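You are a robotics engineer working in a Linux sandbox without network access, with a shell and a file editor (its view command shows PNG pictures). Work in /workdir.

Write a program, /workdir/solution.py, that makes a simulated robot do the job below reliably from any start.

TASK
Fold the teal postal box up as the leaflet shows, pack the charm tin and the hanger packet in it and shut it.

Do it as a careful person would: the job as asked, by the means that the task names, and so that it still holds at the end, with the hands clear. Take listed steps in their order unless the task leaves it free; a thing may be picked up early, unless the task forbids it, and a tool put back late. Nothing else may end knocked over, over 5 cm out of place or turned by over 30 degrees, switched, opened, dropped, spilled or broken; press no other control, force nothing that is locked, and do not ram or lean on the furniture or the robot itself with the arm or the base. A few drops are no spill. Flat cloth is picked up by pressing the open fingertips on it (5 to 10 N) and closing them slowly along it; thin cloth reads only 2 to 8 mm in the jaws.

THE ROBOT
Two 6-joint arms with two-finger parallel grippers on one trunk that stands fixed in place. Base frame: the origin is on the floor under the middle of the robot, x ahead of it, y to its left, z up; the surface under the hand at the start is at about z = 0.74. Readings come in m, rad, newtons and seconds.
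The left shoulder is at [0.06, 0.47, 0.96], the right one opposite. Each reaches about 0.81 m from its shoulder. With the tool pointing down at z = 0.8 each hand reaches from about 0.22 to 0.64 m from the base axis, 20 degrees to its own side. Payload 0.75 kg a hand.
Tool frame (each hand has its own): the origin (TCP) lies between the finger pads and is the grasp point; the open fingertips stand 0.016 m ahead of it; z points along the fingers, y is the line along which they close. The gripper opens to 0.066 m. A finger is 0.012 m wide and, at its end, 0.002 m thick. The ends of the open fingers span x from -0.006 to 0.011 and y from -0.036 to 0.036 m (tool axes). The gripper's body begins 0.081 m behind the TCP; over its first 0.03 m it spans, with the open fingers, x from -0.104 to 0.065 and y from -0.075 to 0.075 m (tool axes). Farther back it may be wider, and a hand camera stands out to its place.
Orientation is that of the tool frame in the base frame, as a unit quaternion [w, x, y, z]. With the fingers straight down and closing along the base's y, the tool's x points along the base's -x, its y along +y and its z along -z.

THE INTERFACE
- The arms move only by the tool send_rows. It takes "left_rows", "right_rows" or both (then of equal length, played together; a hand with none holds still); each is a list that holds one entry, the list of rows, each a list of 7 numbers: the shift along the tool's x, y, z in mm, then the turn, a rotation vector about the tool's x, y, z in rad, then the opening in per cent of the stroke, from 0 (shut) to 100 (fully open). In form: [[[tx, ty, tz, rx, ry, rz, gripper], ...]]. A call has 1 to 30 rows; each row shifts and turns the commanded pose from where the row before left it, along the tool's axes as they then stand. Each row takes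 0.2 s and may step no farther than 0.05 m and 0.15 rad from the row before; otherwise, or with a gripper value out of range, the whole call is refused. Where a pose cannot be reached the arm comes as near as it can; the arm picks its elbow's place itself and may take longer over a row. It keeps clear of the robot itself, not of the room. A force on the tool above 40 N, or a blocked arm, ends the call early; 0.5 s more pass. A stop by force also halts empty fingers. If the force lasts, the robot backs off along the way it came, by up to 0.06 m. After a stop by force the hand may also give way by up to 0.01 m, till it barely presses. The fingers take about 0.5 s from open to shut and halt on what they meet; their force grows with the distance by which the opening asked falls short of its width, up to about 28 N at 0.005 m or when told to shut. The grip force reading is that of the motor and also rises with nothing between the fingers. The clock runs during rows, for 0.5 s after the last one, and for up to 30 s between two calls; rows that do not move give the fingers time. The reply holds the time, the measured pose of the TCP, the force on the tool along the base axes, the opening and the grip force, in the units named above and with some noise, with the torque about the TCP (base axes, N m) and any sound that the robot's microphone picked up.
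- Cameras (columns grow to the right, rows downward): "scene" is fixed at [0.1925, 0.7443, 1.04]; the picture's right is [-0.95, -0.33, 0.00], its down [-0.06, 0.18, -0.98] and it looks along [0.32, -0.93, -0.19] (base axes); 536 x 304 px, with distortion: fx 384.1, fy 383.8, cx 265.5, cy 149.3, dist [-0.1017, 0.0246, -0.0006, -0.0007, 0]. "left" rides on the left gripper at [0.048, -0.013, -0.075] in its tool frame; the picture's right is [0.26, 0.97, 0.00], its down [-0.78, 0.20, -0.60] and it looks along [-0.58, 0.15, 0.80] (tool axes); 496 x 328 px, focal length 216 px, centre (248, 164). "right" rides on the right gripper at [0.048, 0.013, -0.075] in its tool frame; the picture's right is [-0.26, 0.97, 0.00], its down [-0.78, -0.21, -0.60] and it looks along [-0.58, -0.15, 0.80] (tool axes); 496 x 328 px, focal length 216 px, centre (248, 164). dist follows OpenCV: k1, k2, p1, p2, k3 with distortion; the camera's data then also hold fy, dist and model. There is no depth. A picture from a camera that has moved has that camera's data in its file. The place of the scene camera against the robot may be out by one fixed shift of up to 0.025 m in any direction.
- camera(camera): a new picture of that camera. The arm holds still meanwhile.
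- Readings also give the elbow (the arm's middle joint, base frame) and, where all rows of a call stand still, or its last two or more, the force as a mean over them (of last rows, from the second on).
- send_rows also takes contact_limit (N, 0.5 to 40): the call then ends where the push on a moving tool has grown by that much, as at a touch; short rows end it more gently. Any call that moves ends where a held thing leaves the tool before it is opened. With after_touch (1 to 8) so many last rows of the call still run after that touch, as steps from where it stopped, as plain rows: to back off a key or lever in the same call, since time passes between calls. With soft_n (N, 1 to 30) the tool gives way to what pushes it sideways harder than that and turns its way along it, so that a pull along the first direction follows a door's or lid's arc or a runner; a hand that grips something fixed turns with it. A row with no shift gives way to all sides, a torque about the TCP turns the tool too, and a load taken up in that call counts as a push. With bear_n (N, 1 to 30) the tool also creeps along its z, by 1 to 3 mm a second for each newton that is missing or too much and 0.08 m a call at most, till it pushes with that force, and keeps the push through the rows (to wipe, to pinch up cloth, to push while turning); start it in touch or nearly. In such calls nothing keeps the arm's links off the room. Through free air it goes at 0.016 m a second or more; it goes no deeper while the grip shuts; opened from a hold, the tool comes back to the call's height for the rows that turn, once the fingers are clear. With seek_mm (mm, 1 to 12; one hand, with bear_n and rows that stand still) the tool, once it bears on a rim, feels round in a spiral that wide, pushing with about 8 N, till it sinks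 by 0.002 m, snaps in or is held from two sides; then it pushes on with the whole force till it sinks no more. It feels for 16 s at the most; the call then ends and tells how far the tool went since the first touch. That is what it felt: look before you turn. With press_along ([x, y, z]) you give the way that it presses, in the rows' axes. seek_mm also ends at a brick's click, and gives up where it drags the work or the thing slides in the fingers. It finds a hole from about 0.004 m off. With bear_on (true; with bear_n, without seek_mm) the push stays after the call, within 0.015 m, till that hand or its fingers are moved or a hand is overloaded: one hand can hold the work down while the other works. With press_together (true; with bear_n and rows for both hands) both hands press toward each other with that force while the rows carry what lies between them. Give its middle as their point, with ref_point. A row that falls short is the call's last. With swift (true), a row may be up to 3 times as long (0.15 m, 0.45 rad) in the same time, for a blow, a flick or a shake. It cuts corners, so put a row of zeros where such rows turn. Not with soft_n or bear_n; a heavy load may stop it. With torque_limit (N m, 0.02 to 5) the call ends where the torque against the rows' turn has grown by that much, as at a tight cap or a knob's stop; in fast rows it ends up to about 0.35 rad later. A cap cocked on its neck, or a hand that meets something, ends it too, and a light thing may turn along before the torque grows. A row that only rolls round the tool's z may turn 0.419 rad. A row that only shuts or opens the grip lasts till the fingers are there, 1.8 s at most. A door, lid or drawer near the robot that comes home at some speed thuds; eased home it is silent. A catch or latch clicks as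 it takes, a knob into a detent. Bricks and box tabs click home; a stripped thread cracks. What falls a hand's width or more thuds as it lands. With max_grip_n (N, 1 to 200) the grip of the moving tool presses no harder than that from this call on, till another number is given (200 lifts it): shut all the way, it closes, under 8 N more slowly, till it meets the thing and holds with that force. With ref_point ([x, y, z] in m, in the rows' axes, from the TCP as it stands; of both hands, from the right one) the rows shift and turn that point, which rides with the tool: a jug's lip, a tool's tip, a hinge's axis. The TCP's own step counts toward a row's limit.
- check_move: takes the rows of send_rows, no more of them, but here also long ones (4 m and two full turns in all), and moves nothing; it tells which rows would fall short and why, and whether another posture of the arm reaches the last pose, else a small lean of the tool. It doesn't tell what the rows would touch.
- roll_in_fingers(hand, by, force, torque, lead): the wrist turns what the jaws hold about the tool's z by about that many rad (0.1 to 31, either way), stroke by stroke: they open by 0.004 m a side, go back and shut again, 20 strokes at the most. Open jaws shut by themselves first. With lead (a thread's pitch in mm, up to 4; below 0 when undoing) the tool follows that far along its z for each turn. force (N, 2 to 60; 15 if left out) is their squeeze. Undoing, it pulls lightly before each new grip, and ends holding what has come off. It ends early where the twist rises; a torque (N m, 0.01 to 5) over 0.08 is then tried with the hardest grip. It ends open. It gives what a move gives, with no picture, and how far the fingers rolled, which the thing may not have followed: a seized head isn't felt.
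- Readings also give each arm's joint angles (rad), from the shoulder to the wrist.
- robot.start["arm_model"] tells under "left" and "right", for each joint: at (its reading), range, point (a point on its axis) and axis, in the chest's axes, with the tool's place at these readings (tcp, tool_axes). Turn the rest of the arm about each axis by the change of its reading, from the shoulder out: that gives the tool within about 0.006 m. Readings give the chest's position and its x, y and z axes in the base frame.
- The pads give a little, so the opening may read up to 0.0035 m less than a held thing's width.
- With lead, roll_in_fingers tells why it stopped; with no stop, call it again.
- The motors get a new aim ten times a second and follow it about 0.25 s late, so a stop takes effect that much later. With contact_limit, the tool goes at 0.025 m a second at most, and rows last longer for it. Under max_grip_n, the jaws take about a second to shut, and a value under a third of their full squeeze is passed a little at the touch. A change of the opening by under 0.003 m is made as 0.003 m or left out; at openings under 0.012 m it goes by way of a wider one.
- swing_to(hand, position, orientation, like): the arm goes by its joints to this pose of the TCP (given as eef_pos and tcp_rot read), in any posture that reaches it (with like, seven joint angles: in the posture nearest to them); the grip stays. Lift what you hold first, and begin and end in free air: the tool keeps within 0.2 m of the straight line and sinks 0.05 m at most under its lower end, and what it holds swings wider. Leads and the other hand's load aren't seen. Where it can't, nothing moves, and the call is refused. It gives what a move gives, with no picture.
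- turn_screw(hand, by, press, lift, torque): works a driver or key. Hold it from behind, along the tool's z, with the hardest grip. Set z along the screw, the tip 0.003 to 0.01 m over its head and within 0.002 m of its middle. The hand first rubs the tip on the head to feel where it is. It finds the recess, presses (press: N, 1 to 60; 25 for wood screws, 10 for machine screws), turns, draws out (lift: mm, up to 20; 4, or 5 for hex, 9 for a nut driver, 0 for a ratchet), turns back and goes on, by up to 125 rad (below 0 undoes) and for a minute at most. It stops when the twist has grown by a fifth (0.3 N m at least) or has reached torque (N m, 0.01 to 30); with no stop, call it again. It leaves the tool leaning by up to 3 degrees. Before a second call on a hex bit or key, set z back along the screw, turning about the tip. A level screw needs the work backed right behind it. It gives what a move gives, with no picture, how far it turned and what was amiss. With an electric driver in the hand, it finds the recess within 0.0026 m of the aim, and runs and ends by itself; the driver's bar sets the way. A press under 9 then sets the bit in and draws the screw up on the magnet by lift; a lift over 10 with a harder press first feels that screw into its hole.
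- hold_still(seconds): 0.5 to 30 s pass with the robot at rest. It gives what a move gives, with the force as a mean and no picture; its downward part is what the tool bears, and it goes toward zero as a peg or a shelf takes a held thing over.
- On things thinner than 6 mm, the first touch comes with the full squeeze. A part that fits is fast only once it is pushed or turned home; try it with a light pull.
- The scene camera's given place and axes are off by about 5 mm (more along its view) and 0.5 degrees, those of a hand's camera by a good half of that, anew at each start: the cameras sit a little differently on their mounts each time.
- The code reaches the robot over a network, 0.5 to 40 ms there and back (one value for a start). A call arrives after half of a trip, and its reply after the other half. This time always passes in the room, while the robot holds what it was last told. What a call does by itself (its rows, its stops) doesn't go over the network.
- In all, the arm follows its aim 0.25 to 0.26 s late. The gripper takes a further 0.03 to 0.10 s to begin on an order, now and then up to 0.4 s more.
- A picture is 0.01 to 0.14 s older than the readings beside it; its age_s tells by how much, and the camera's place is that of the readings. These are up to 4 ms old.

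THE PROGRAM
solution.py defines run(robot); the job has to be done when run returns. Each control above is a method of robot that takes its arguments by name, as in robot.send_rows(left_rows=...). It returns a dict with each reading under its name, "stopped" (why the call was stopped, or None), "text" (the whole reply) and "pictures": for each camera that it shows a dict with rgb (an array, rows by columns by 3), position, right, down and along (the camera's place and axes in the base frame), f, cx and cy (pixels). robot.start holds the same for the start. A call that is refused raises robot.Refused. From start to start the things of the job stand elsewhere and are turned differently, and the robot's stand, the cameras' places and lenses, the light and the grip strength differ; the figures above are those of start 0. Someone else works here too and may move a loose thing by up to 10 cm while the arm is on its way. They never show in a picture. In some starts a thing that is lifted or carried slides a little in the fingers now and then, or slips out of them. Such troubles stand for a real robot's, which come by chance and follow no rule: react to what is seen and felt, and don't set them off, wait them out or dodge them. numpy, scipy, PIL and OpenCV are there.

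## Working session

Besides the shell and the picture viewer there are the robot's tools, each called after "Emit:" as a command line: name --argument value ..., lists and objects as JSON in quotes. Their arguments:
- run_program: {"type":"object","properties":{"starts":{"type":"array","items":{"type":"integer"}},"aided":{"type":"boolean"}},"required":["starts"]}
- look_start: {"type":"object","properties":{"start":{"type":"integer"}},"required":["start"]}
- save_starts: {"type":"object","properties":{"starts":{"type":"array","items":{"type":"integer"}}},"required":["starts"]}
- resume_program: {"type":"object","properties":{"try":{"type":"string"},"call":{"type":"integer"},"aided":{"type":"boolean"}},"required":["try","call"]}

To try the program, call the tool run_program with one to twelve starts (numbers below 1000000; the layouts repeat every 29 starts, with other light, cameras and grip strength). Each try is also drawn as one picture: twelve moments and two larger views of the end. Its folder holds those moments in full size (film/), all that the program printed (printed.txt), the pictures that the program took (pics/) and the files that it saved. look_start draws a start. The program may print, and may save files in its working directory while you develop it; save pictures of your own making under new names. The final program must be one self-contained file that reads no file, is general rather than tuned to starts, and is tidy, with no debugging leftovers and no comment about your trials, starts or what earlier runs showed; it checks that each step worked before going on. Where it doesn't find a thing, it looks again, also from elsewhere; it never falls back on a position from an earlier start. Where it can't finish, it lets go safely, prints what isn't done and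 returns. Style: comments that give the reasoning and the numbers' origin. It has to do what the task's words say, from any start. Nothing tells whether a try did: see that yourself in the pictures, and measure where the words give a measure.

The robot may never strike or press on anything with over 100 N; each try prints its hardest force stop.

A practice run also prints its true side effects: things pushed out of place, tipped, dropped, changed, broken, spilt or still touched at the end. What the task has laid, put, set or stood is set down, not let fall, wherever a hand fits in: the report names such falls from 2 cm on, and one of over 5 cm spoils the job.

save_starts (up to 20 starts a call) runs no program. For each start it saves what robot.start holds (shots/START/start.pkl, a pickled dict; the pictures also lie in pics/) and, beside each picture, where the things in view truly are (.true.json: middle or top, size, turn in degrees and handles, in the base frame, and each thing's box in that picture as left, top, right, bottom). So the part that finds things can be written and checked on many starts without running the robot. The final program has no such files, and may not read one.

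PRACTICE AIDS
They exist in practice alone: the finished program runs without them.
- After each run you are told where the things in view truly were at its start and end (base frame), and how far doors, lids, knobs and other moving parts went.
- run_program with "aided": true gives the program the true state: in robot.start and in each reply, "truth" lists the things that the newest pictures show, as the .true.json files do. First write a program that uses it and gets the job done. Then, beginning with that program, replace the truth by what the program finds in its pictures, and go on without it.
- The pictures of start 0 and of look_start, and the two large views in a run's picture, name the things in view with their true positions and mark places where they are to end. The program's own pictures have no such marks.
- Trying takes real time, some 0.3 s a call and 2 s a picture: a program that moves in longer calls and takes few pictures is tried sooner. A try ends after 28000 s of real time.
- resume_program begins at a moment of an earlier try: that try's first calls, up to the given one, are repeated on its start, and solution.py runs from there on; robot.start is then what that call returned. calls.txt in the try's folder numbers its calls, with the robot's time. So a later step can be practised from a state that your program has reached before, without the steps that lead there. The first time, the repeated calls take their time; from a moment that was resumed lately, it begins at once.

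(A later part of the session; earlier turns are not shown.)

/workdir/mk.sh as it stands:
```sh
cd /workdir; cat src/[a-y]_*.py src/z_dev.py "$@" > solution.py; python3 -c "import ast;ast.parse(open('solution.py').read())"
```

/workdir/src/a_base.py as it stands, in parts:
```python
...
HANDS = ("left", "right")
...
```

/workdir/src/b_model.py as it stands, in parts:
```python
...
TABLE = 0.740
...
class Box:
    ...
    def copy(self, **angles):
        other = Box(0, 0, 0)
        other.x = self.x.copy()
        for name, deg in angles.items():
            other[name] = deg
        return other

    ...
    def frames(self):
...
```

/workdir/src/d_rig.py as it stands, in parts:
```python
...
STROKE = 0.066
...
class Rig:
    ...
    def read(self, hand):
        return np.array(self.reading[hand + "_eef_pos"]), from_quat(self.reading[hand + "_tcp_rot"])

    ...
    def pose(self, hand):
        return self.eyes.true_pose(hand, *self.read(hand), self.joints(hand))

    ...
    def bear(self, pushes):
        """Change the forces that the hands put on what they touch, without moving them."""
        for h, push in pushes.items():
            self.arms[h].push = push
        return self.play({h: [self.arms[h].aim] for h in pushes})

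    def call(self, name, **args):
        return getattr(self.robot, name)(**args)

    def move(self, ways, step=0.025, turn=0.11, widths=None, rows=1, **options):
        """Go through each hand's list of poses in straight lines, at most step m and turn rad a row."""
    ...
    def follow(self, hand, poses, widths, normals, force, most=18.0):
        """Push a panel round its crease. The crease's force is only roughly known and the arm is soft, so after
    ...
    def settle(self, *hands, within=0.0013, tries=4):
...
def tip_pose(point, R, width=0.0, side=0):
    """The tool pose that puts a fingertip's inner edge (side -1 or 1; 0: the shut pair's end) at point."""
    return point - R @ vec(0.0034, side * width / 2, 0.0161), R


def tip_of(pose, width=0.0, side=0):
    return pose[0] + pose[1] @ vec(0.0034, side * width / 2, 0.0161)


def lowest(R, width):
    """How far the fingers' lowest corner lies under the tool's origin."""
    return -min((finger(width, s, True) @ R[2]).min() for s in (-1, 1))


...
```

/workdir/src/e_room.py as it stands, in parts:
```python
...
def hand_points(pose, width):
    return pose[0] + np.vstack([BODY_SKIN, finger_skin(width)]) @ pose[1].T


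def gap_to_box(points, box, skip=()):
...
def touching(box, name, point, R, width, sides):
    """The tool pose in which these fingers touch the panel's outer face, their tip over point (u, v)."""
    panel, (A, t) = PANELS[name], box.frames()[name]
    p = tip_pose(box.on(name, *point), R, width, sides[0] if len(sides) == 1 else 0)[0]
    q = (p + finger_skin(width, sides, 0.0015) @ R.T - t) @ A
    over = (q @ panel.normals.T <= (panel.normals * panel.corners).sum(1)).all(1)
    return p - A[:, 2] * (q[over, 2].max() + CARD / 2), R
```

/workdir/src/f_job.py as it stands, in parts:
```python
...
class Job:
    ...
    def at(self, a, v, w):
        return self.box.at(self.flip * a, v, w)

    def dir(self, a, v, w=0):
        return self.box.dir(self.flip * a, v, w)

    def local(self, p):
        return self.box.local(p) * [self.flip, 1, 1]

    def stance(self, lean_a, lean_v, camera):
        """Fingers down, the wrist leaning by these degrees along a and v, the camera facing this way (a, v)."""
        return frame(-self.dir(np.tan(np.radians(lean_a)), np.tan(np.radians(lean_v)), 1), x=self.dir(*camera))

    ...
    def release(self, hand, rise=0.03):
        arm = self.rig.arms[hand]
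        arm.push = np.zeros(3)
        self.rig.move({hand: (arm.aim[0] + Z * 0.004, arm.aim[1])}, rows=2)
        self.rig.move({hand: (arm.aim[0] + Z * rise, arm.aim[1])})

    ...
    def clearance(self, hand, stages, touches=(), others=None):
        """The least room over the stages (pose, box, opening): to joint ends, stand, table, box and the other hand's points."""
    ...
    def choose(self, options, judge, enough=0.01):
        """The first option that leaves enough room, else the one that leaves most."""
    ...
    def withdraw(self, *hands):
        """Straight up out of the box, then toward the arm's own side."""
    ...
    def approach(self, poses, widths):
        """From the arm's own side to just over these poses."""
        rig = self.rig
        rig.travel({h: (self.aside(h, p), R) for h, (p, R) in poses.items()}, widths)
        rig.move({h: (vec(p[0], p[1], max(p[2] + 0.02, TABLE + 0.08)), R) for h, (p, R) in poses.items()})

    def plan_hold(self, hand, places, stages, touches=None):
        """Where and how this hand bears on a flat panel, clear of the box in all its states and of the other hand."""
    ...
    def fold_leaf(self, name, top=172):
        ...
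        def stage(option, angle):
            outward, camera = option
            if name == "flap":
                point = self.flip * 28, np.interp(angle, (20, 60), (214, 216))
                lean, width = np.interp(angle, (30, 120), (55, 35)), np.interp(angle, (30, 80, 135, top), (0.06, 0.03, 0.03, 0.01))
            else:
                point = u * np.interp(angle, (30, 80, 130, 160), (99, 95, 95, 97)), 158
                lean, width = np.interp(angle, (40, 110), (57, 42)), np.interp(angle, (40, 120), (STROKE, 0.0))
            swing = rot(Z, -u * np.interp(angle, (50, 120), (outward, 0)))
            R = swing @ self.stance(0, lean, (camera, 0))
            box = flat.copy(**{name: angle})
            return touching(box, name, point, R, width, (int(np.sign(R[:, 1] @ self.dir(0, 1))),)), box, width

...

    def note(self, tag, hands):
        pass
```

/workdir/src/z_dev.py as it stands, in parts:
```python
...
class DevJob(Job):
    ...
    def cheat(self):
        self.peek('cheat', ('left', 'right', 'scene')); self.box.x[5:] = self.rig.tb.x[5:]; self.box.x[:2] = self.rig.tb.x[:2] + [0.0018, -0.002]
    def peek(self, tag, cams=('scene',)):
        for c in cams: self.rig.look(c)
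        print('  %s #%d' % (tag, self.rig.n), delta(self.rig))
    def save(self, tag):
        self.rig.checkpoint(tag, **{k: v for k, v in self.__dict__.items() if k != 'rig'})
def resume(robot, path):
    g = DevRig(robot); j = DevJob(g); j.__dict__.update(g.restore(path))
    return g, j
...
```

Emit:
resume_program --try "053_start10" --call 629 --aided true

```text
start 10: the program ran to its end; ended at 826 s after 34 calls; force stops 0; side effects: postal box is still touched; postal box lid is still touched; picture: runs/054_start10/film.png
truly, at the start (base frame, m): teal postal box middle [0.332, -0.012, 0.741], turned -106.0 degrees; charm tin middle [0.35, 0.272, 0.748], turned -37.0 degrees; teal postal box inside top [0.333, -0.012, 0.743], turned -106.0 degrees; hanger packet middle [0.331, -0.245, 0.748], turned -1.0 degrees; teal postal box left side middle [0.358, 0.081, 0.741], turned to 0.0 degrees (shut 90.0, open 0.0); teal postal box left front ear middle [0.285, 0.101, 0.741], turned to -0.0 degrees (shut 90.0, open 0.0); teal postal box right back ear middle [0.376, -0.124, 0.741], turned to 0.0 degrees (shut 90.0, open 0.0); teal postal box left back ear middle [0.428, 0.061, 0.741], turned to 0.0 degrees (shut 90.0, open 0.0); teal postal box right lid wing middle [0.448, -0.133, 0.741], turned to 0.0 degrees (shut 90.0, open 0.0); teal postal box front wall middle [0.261, 0.008, 0.741], turned to -0.0 degrees (shut 90.0, open 0.0); teal postal box right side middle [0.306, -0.104, 0.741], turned to 0.0 degrees (shut 90.0, open 0.0); teal postal box wall top middle [0.239, 0.014, 0.741], turned to -0.0 degrees (shut 90.0, open 0.0); teal postal box inner wall middle [0.217, 0.02, 0.741], turned to 0.0 degrees (shut 90.0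, open 0.0); teal postal box back wall middle [0.403, -0.032, 0.741], turned to -0.0 degrees (shut 90.0, open 0.0); teal postal box lid middle [0.469, -0.05, 0.741], turned to -0.0 degrees (shut 90.0, open 0.0); teal postal box left lid wing middle [0.494, 0.032, 0.741], turned to 0.0 degrees (shut 90.0, open 0.0)
truly, at the end (base frame, m): teal postal box middle [0.39, 0.071, 0.741], turned 179.0 degrees; charm tin middle [0.35, 0.272, 0.748], turned -37.0 degrees; teal postal box inside top [0.39, 0.069, 0.743], turned 179.0 degrees; hanger packet middle [0.331, -0.245, 0.748], turned -1.0 degrees; teal postal box lid flap middle [0.389, -0.009, 0.864], turned to 102.6 degrees (shut 90.0, open 0.0); teal postal box inner wall middle [0.39, 0.118, 0.762], turned to 97.7 degrees (shut 90.0, open 0.0); teal postal box front wall middle [0.391, 0.125, 0.761], turned to 89.3 degrees (shut 90.0, open 0.0); teal postal box wall top middle [0.391, 0.122, 0.781], turned to 81.2 degrees (shut 90.0, open 0.0); teal postal box lid middle [0.389, -0.018, 0.817], turned to 39.5 degrees (shut 90.0, open 0.0); teal postal box back wall middle [0.389, 0.002, 0.755], turned to 43.3 degrees (shut 90.0, open 0.0); teal postal box right back ear middle [0.336, 0.02, 0.76], turned to 87.7 degrees (shut 90.0, open 0.0); teal postal box right side middle [0.314, 0.072, 0.761], turned to 91.9 degrees (shut 90.0, open 0.0); teal postal box left side middle [0.466, 0.07, 0.761], turned to 90.3 degrees (shut 90.0, open 0.0); teal postal box right lid wing middle [0.32, -0.004, 0.821], turned to 102.8 degrees (shut 90.0, open 0.0); box leaflet middle [0.677, -0.029, 0.873], turned -94.0 degrees
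truly, parts that move: teal postal box left side turns from 90 (shut) to 0 (open) degrees: 0 at the start, 0 to 90.3 on the way, 90.3 at the end; teal postal box left front ear turns from 90 (shut) to 0 (open) degrees: -0 at the start, -0 to 89.5 on the way, 89.5 at the end; teal postal box right back ear turns from 90 (shut) to 0 (open) degrees: 0 at the start, 0 to 87.7 on the way, 87.7 at the end; teal postal box left back ear turns from 90 (shut) to 0 (open) degrees: 0 at the start, 0 to 88.2 on the way, 88.1 at the end; teal postal box right lid wing turns from 90 (shut) to 0 (open) degrees: 0 at the start, 0 to 172 on the way, 102.8 at the end; teal postal box front wall turns from 90 (shut) to 0 (open) degrees: -0 at the start, -0 to 89.3 on the way, 89.3 at the end; teal postal box right side turns from 90 (shut) to 0 (open) degrees: 0 at the start, 0 to 92 on the way, 91.9 at the end; teal postal box wall top turns from 90 (shut) to 0 (open) degrees: -0 at the start, -0 to 81.2 on the way, 81.2 at the end
  chose -1 0.020
  chose ((0, 10), 25, 0, 180) 0.013
under  #639 F [-0.2 10.1  7.1] e[-0.2  0.1  1.2] F[  1   2 -21] L [  0.  157.5  31.8] e[0.  0.4 1.5] F[ 2 -3 -3] back=0 
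CHECKPOINT under call 639
     k0 #641 e[1.6 0.6 2.3] push[0. 0. 2.] 
     k3 #645 e[-0.3 -0.2 -0.1] push[0. 0. 1.] back=6 lid=21 
     k6 #649 e[-0.1 -1.7 -0.6] push[0. 1. 1.] back=12 lid=30 
     k9 #653 e[ 0.1 -0.8  0.1] push[0. 2. 1.] back=20 lid=37 
     k12 #657 e[-0.3  1.3  2.4] push[0. 2. 1.] (0.390 0.071 179) back=31 lid=39 
     k15 #661 e[-0.2  2.5  3.4] push[0. 3. 1.] back=43 
up     #662 F [-0.8  8.6  7. ] e[-0.8 -1.4  1.2] F[  3   4 -23] L [ -0.2  71.6 121.7] e[-0.2 -2.5  3.4] F[ 0 -2 -1] 
  up #663 
CHECKPOINT up call 663
```

```bash
cd /workdir; cat > tmp/e.py <<'E'
def run(robot):
    g,j=resume(robot,'054_start10/ck_up.pkl')
    hand,holder=j.lid_hand,j.front_hand
    def stage(t):
        box=j.box.copy(back=t,lid=np.interp(t,(43,92),(39,30)))
        lean=np.interp(t,(43,92),(35,35));width=0.05
        R=j.stance(0,lean,(-1,0))
        return touching(box,'lid',(0,np.interp(t,(43,70),(160,135))),R,width,(int(np.sign(R[:,1]@j.dir(0,1))),)),box,width
    path=[stage(t) for t in np.linspace(43,95,13)]
    print(j.clearance(hand,path,['lid','flap'],cKDTree(hand_points(g.pose(holder),0))))
    for p,b,w in path[::3]: print(j.local(tip_of(p)),gap_to_box(hand_points(g.pose(holder),0),b,['base']),gap_to_box(hand_points(p,w),b))
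E
sh mk.sh tmp/cal.py tmp/e.py; cd tmp; python3 vv.py 054 662 663 -c 2
```

```text
(no output)
```

View /workdir/tmp/m.png

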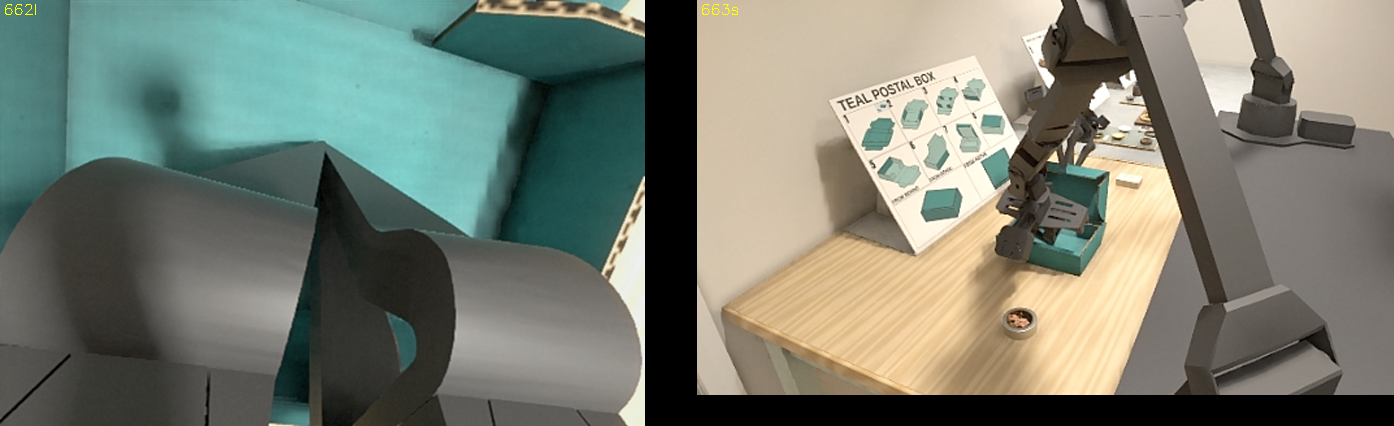

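```bash
cd /workdir; python3 - <<'E'
s=open('src/f_job.py').read()
a=s.index('    def note(self')
s=s[:a]+'''    def lower_finger(self, R):
        return (int(np.sign(R[:, 1] @ self.dir(0, 1))),)

    def raise_back(self, top=50):
        rig, hand, holder = self.rig, self.lid_hand, self.front_hand

        def stage(camera, angle):
            box = self.box.copy(back=angle, lid=np.interp(angle, (0, 6, 12, 25), (self.box["lid"], 21, 30, 38)))
            R = self.stance(0, np.interp(angle, (12, 45), (55, 38)), (camera, 0))
            width = np.interp(angle, (0, 45), (STROKE, 0.055))
            return touching(box, "lid", (0, np.interp(angle, (0, 20), (176, 168))), R, width, self.lower_finger(R)), box, width

        angles = np.r_[0, 3, 6, 9, np.linspace(12, top, 8)]
        camera = self.choose((-1, 1), lambda c: self.clearance(hand, [stage(c, t) for t in angles[::2]], ("lid", "flap")))
        path = [stage(camera, t) for t in angles]
        hold = self.plan_hold(holder, [(0, 5), (0, -5)], path[::3] + path[-1:])
        (under, R), _, width = path[0]
        under[2] = TABLE + lowest(R, width) + 0.001
        behind = under + self.dir(0, 1) * 0.025
        self.approach({hand: (behind, R), holder: hold}, {hand: width, holder: 0.0})
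        self.hold(holder, hold, 18)
        rig.move({hand: (behind + Z * 0.004, R)}, 0.012)
        rig.settle(hand, tries=2)
        rig.move({hand: (under, R)}, 0.004)
        poses, boxes, widths = zip(*path)
        rig.follow(hand, poses, widths, [box.frames()["lid"][0][:, 2] for box in boxes], 2)
        rig.call("hold_still", seconds=6)
        rig.arms[hand].push = np.zeros(3)
        p, R = poses[-1]
        rig.move({hand: (p + self.dir(0, 1) * 0.11, R)}, 0.012)
        self.withdraw(*HANDS)

    def shut(self):
        rig, hand, holder = self.rig, self.lid_hand, self.front_hand
        first = self.box["back"] + self.box["lid"]

        def stage(camera, total):
            back = np.interp(total, (first, 95, 150), (self.box["back"], 55, 90))
            box = self.box.copy(back=back, lid=total - back)
            R = self.stance(0, np.interp(total, (70, 110, 170), (58, 42, 22)), (camera, 0))
            return touching(box, "lid", (0, np.interp(total, (135, 170), (150, 165))), R, 0.0, (-1, 1)), box, 0.0

        totals = np.linspace(first, 180, 22)
        camera = self.choose((-1, 1), lambda c: self.clearance(hand, [stage(c, t) for t in totals[::3]], ("lid", "flap")))
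        path = [stage(camera, t) for t in totals]
        others = cKDTree(np.vstack([hand_points(pose, 0.0) for pose, _, _ in path[::3]]))

        def nest(option):
            return tip_pose(self.at(0, -51.5, 36.5), self.stance(0, -option[0], (option[1], 0)))

        hold = nest(self.choose(product((42, 35, 50), (-1, 1)), lambda o: self.clearance(
            holder, [(nest(o), box, 0.009) for _, box, _ in path[::3]], ("front", "top", "inner"), others)))
        ahead = hold[1][:, 2]
        start, R = path[0][0]
        behind = start + self.dir(0, 1) * 0.07
        self.approach({hand: (behind, R), holder: (hold[0] - ahead * 0.02, hold[1])}, {hand: 0.0, holder: 0.009})
        rig.move({hand: (behind, R), holder: (hold[0] - ahead * 0.012, hold[1])}, 0.012)
        rig.settle(holder)
        rig.move({holder: (hold[0] - Z * 0.002, hold[1])}, 0.003)
        rig.bear({holder: -Z * 20})
        rig.bear({holder: -Z * 22 + self.dir(0, 1) * 8})
        self.note("nest")
        rig.move({hand: (start, R)}, 0.012)
        poses, boxes, widths = zip(*path)
        rig.follow(hand, poses, widths, [box.frames()["lid"][0][:, 2] for box in boxes], 2)
        self.note("down")

'''+s[a:]
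s=s.replace("width, (int(np.sign(R[:, 1] @ self.dir(0, 1))),)), box, width","width, self.lower_finger(R)), box, width")
open('src/f_job.py','w').write(s)
E
cat > tmp/e.py <<'E'
def run(robot):
    g,j=resume(robot,'053_start10/ck_flap.pkl')
    j.raise_back();j.cheat();j.save('back')
    j.shut();j.save('down')
    h=j.lid_hand
    for f in (8,14,20,26):
        g.bear({h:-Z*f});j.note('f%d'%f,[h])
    g.call('hold_still',seconds=5)
    j.release(h,0.08);j.peek('free',('left','right','scene'))
E
sh mk.sh tmp/cal.py tmp/e.py
```

```text
(no output)
```

Emit:
resume_program --try "053_start10" --call 629 --aided true

```text
start 10: the program ran to its end; ended at 887 s after 87 calls; force stops 0; side effects: postal box roll is still touched; picture: runs/055_start10/film.png
truly, at the start (base frame, m): teal postal box middle [0.332, -0.012, 0.741], turned -106.0 degrees; charm tin middle [0.35, 0.272, 0.748], turned -37.0 degrees; teal postal box inside top [0.333, -0.012, 0.743], turned -106.0 degrees; hanger packet middle [0.331, -0.245, 0.748], turned -1.0 degrees; teal postal box left side middle [0.358, 0.081, 0.741], turned to 0.0 degrees (shut 90.0, open 0.0); teal postal box left front ear middle [0.285, 0.101, 0.741], turned to -0.0 degrees (shut 90.0, open 0.0); teal postal box right back ear middle [0.376, -0.124, 0.741], turned to 0.0 degrees (shut 90.0, open 0.0); teal postal box left back ear middle [0.428, 0.061, 0.741], turned to 0.0 degrees (shut 90.0, open 0.0); teal postal box right lid wing middle [0.448, -0.133, 0.741], turned to 0.0 degrees (shut 90.0, open 0.0); teal postal box front wall middle [0.261, 0.008, 0.741], turned to -0.0 degrees (shut 90.0, open 0.0); teal postal box right side middle [0.306, -0.104, 0.741], turned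 to 0.0 degrees (shut 90.0, open 0.0); teal postal box wall top middle [0.239, 0.014, 0.741], turned to -0.0 degrees (shut 90.0, open 0.0); teal postal box inner wall middle [0.217, 0.02, 0.741], turned to 0.0 degrees (shut 90.0, open 0.0); teal postal box back wall middle [0.403, -0.032, 0.741], turned to -0.0 degrees (shut 90.0, open 0.0); teal postal box lid middle [0.469, -0.05, 0.741], turned to -0.0 degrees (shut 90.0, open 0.0); teal postal box left lid wing middle [0.494, 0.032, 0.741], turned to 0.0 degrees (shut 90.0, open 0.0)
truly, at the end (base frame, m): teal postal box middle [0.39, 0.069, 0.741], turned 179.0 degrees; charm tin middle [0.35, 0.272, 0.748], turned -37.0 degrees; teal postal box inside top [0.39, 0.067, 0.743], turned 179.0 degrees; hanger packet middle [0.331, -0.245, 0.748], turned -1.0 degrees; teal postal box wall top middle [0.391, 0.119, 0.781], turned to 83.0 degrees (shut 90.0, open 0.0); teal postal box front wall middle [0.391, 0.122, 0.761], turned to 90.8 degrees (shut 90.0, open 0.0); teal postal box inner wall middle [0.39, 0.115, 0.762], turned to 95.9 degrees (shut 90.0, open 0.0); teal postal box lid flap middle [0.389, 0.035, 0.857], turned to 102.5 degrees (shut 90.0, open 0.0); teal postal box right side middle [0.314, 0.07, 0.761], turned to 91.9 degrees (shut 90.0, open 0.0); teal postal box lid middle [0.388, 0.006, 0.819], turned to 56.5 degrees (shut 90.0, open 0.0); teal postal box right lid wing middle [0.32, 0.021, 0.817], turned to 102.8 degrees (shut 90.0, open 0.0); teal postal box left lid wing middle [0.458, 0.019, 0.817], turned to 102.7 degrees (shut 90.0, open 0.0); teal postal box right back ear middle [0.335, 0.019, 0.76], turned to 89.6 degrees (shut 90.0, open 0.0); teal postal box left back ear middle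 [0.443, 0.016, 0.761], turned to 88.4 degrees (shut 90.0, open 0.0); teal postal box back wall middle [0.388, 0.002, 0.757], turned to 52.2 degrees (shut 90.0, open 0.0); box leaflet middle [0.677, -0.029, 0.873], turned -94.0 degrees
truly, parts that move: teal postal box left side turns from 90 (shut) to 0 (open) degrees: 0 at the start, 0 to 90.3 on the way, 90.3 at the end; teal postal box left front ear turns from 90 (shut) to 0 (open) degrees: -0 at the start, -0 to 89.5 on the way, 89.5 at the end; teal postal box right back ear turns from 90 (shut) to 0 (open) degrees: 0 at the start, 0 to 92.4 on the way, 89.6 at the end; teal postal box left back ear turns from 90 (shut) to 0 (open) degrees: 0 at the start, 0 to 92.2 on the way, 88.4 at the end; teal postal box right lid wing turns from 90 (shut) to 0 (open) degrees: 0 at the start, 0 to 102.9 on the way, 102.8 at the end; teal postal box front wall turns from 90 (shut) to 0 (open) degrees: -0 at the start, -0 to 90.9 on the way, 90.8 at the end; teal postal box right side turns from 90 (shut) to 0 (open) degrees: 0 at the start, 0 to 91.9 on the way, 91.9 at the end; teal postal box wall top turns from 90 (shut) to 0 (open) degrees: -0 at the start, -0 to 83 on the way, 83 at the end
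  chose -1 0.020
  chose ((0, 5), 25, 0, 180) 0.009
     k0 #640 e[0.4 1.  1.7] push[0. 0. 2.] back=0 
     k3 #644 e[-0.8 -1.1 -0.6] push[0. 0. 1.] back=8 lid=25 
     k6 #648 e[ 0.  -0.8 -0.6] push[0. 1. 1.] back=18 lid=42 
     k9 #652 e[-0.3  1.9  2.9] push[0. 3. 1.] (0.390 0.071 179) back=35 lid=44 
  cheat #660 (0.387 0.074 179) back=21 lid=22 
CHECKPOINT back call 660
  chose -1 0.015
  chose (50, 1) 0.004
nest   #670 F [  2.7 -51.1  39. ] e[2.7 0.4 4.5] F[  2  11 -28] L [ -1.3 209.2  46.2] e[-1.3 -0.8  0.4] F[ 1  0 -1] (0.390 0.069 179) front=91 
     k0 #673 e[-1.9  1.7  1.7] push[0. 1. 1.] back=23 
     k3 #677 e[-1.8 -0.2 -1.5] push[0. 1. 0.] back=35 lid=28 
     k6 #681 e[-2.   0.6  0.5] push[0. 3. 0.] back=48 lid=37 
     k9 #685 e[-5.1  3.1  1.7] push[ 0.  4. -1.] back=66 lid=38 
     k12 #689 e[-5.8  4.   0.6] push[ 0.  5. -3.] back=84 lid=40 bearR=89 
     k15 #693 e[-3.8 -0.1 -3.4] push[ 0.  2. -3.] back=91 lid=54 bearL=90 
     k18 #697 e[-0.9 -3.3 -5.3] push[ 0.  1. -4.] lid=76 
     k21 #701 e[-0.6 -4.2 -4.3] push[-0. -0. -5.] top=83 inner=96 lid=94 
down   #702 F [  2.6 -50.6  38.9] e[2.6 0.9 4.4] F[  1  10 -28] L [ -0.5 -13.5  38.4] e[-0.5  4.2 -4.3] F[ 3 -5 -5] 
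CHECKPOINT down call 702
f8     #704 L [ -0.4 -14.   38.2] e[-0.4  3.7 -4.6] F[ 2 -4 -8] 
f14    #706 L [ -0.3 -14.1  37.8] e[-0.3  3.6 -4.9] F[  1  -3 -13] bearR=91 
f20    #708 L [ -0.3 -14.1  37.8] e[-0.3  3.7 -4.9] F[  1  -3 -19] bearL=92 
f26    #710 L [ -0.5 -14.1  37.7] e[-0.5  3.7 -5. ] F[  1  -3 -25] flap=104 
  free #716 back=52 lid=56 flap=102 bearR=90 bearL=88
```

```bash
cd /workdir; ls; ls src tmp; wc -l src/*.py; ls runs | tail -10
```

```text
mk.sh
pics
runs
shots
show.py
solution.py
src
start0
tmp
src:
a_base.py
b_model.py
c_see.py
d_rig.py
e_room.py
f_job.py
z_dev.py

tmp:
a.png
avg.png
b_rig0.py
cal.py
e.py
e1.py
e2.py
e3.py
fing.py
fit0.py
fits.pkl
fk.py
fr.npy
fr.py
fr2.py
fr3.py
grid.py
half.txt
kin.py
lg.py
m.png
m1.png
off.py
p.py
rect.py
t.py
top.py
vv.py
  111 src/a_base.py
  181 src/b_model.py
  301 src/c_see.py
  228 src/d_rig.py
   43 src/e_room.py
  518 src/f_job.py
  112 src/z_dev.py
 1494 total
046_start10
047_start10
048_start10
049_start10
050_start10
051_start10
052_start10
053_start10
054_start10
055_start10
```

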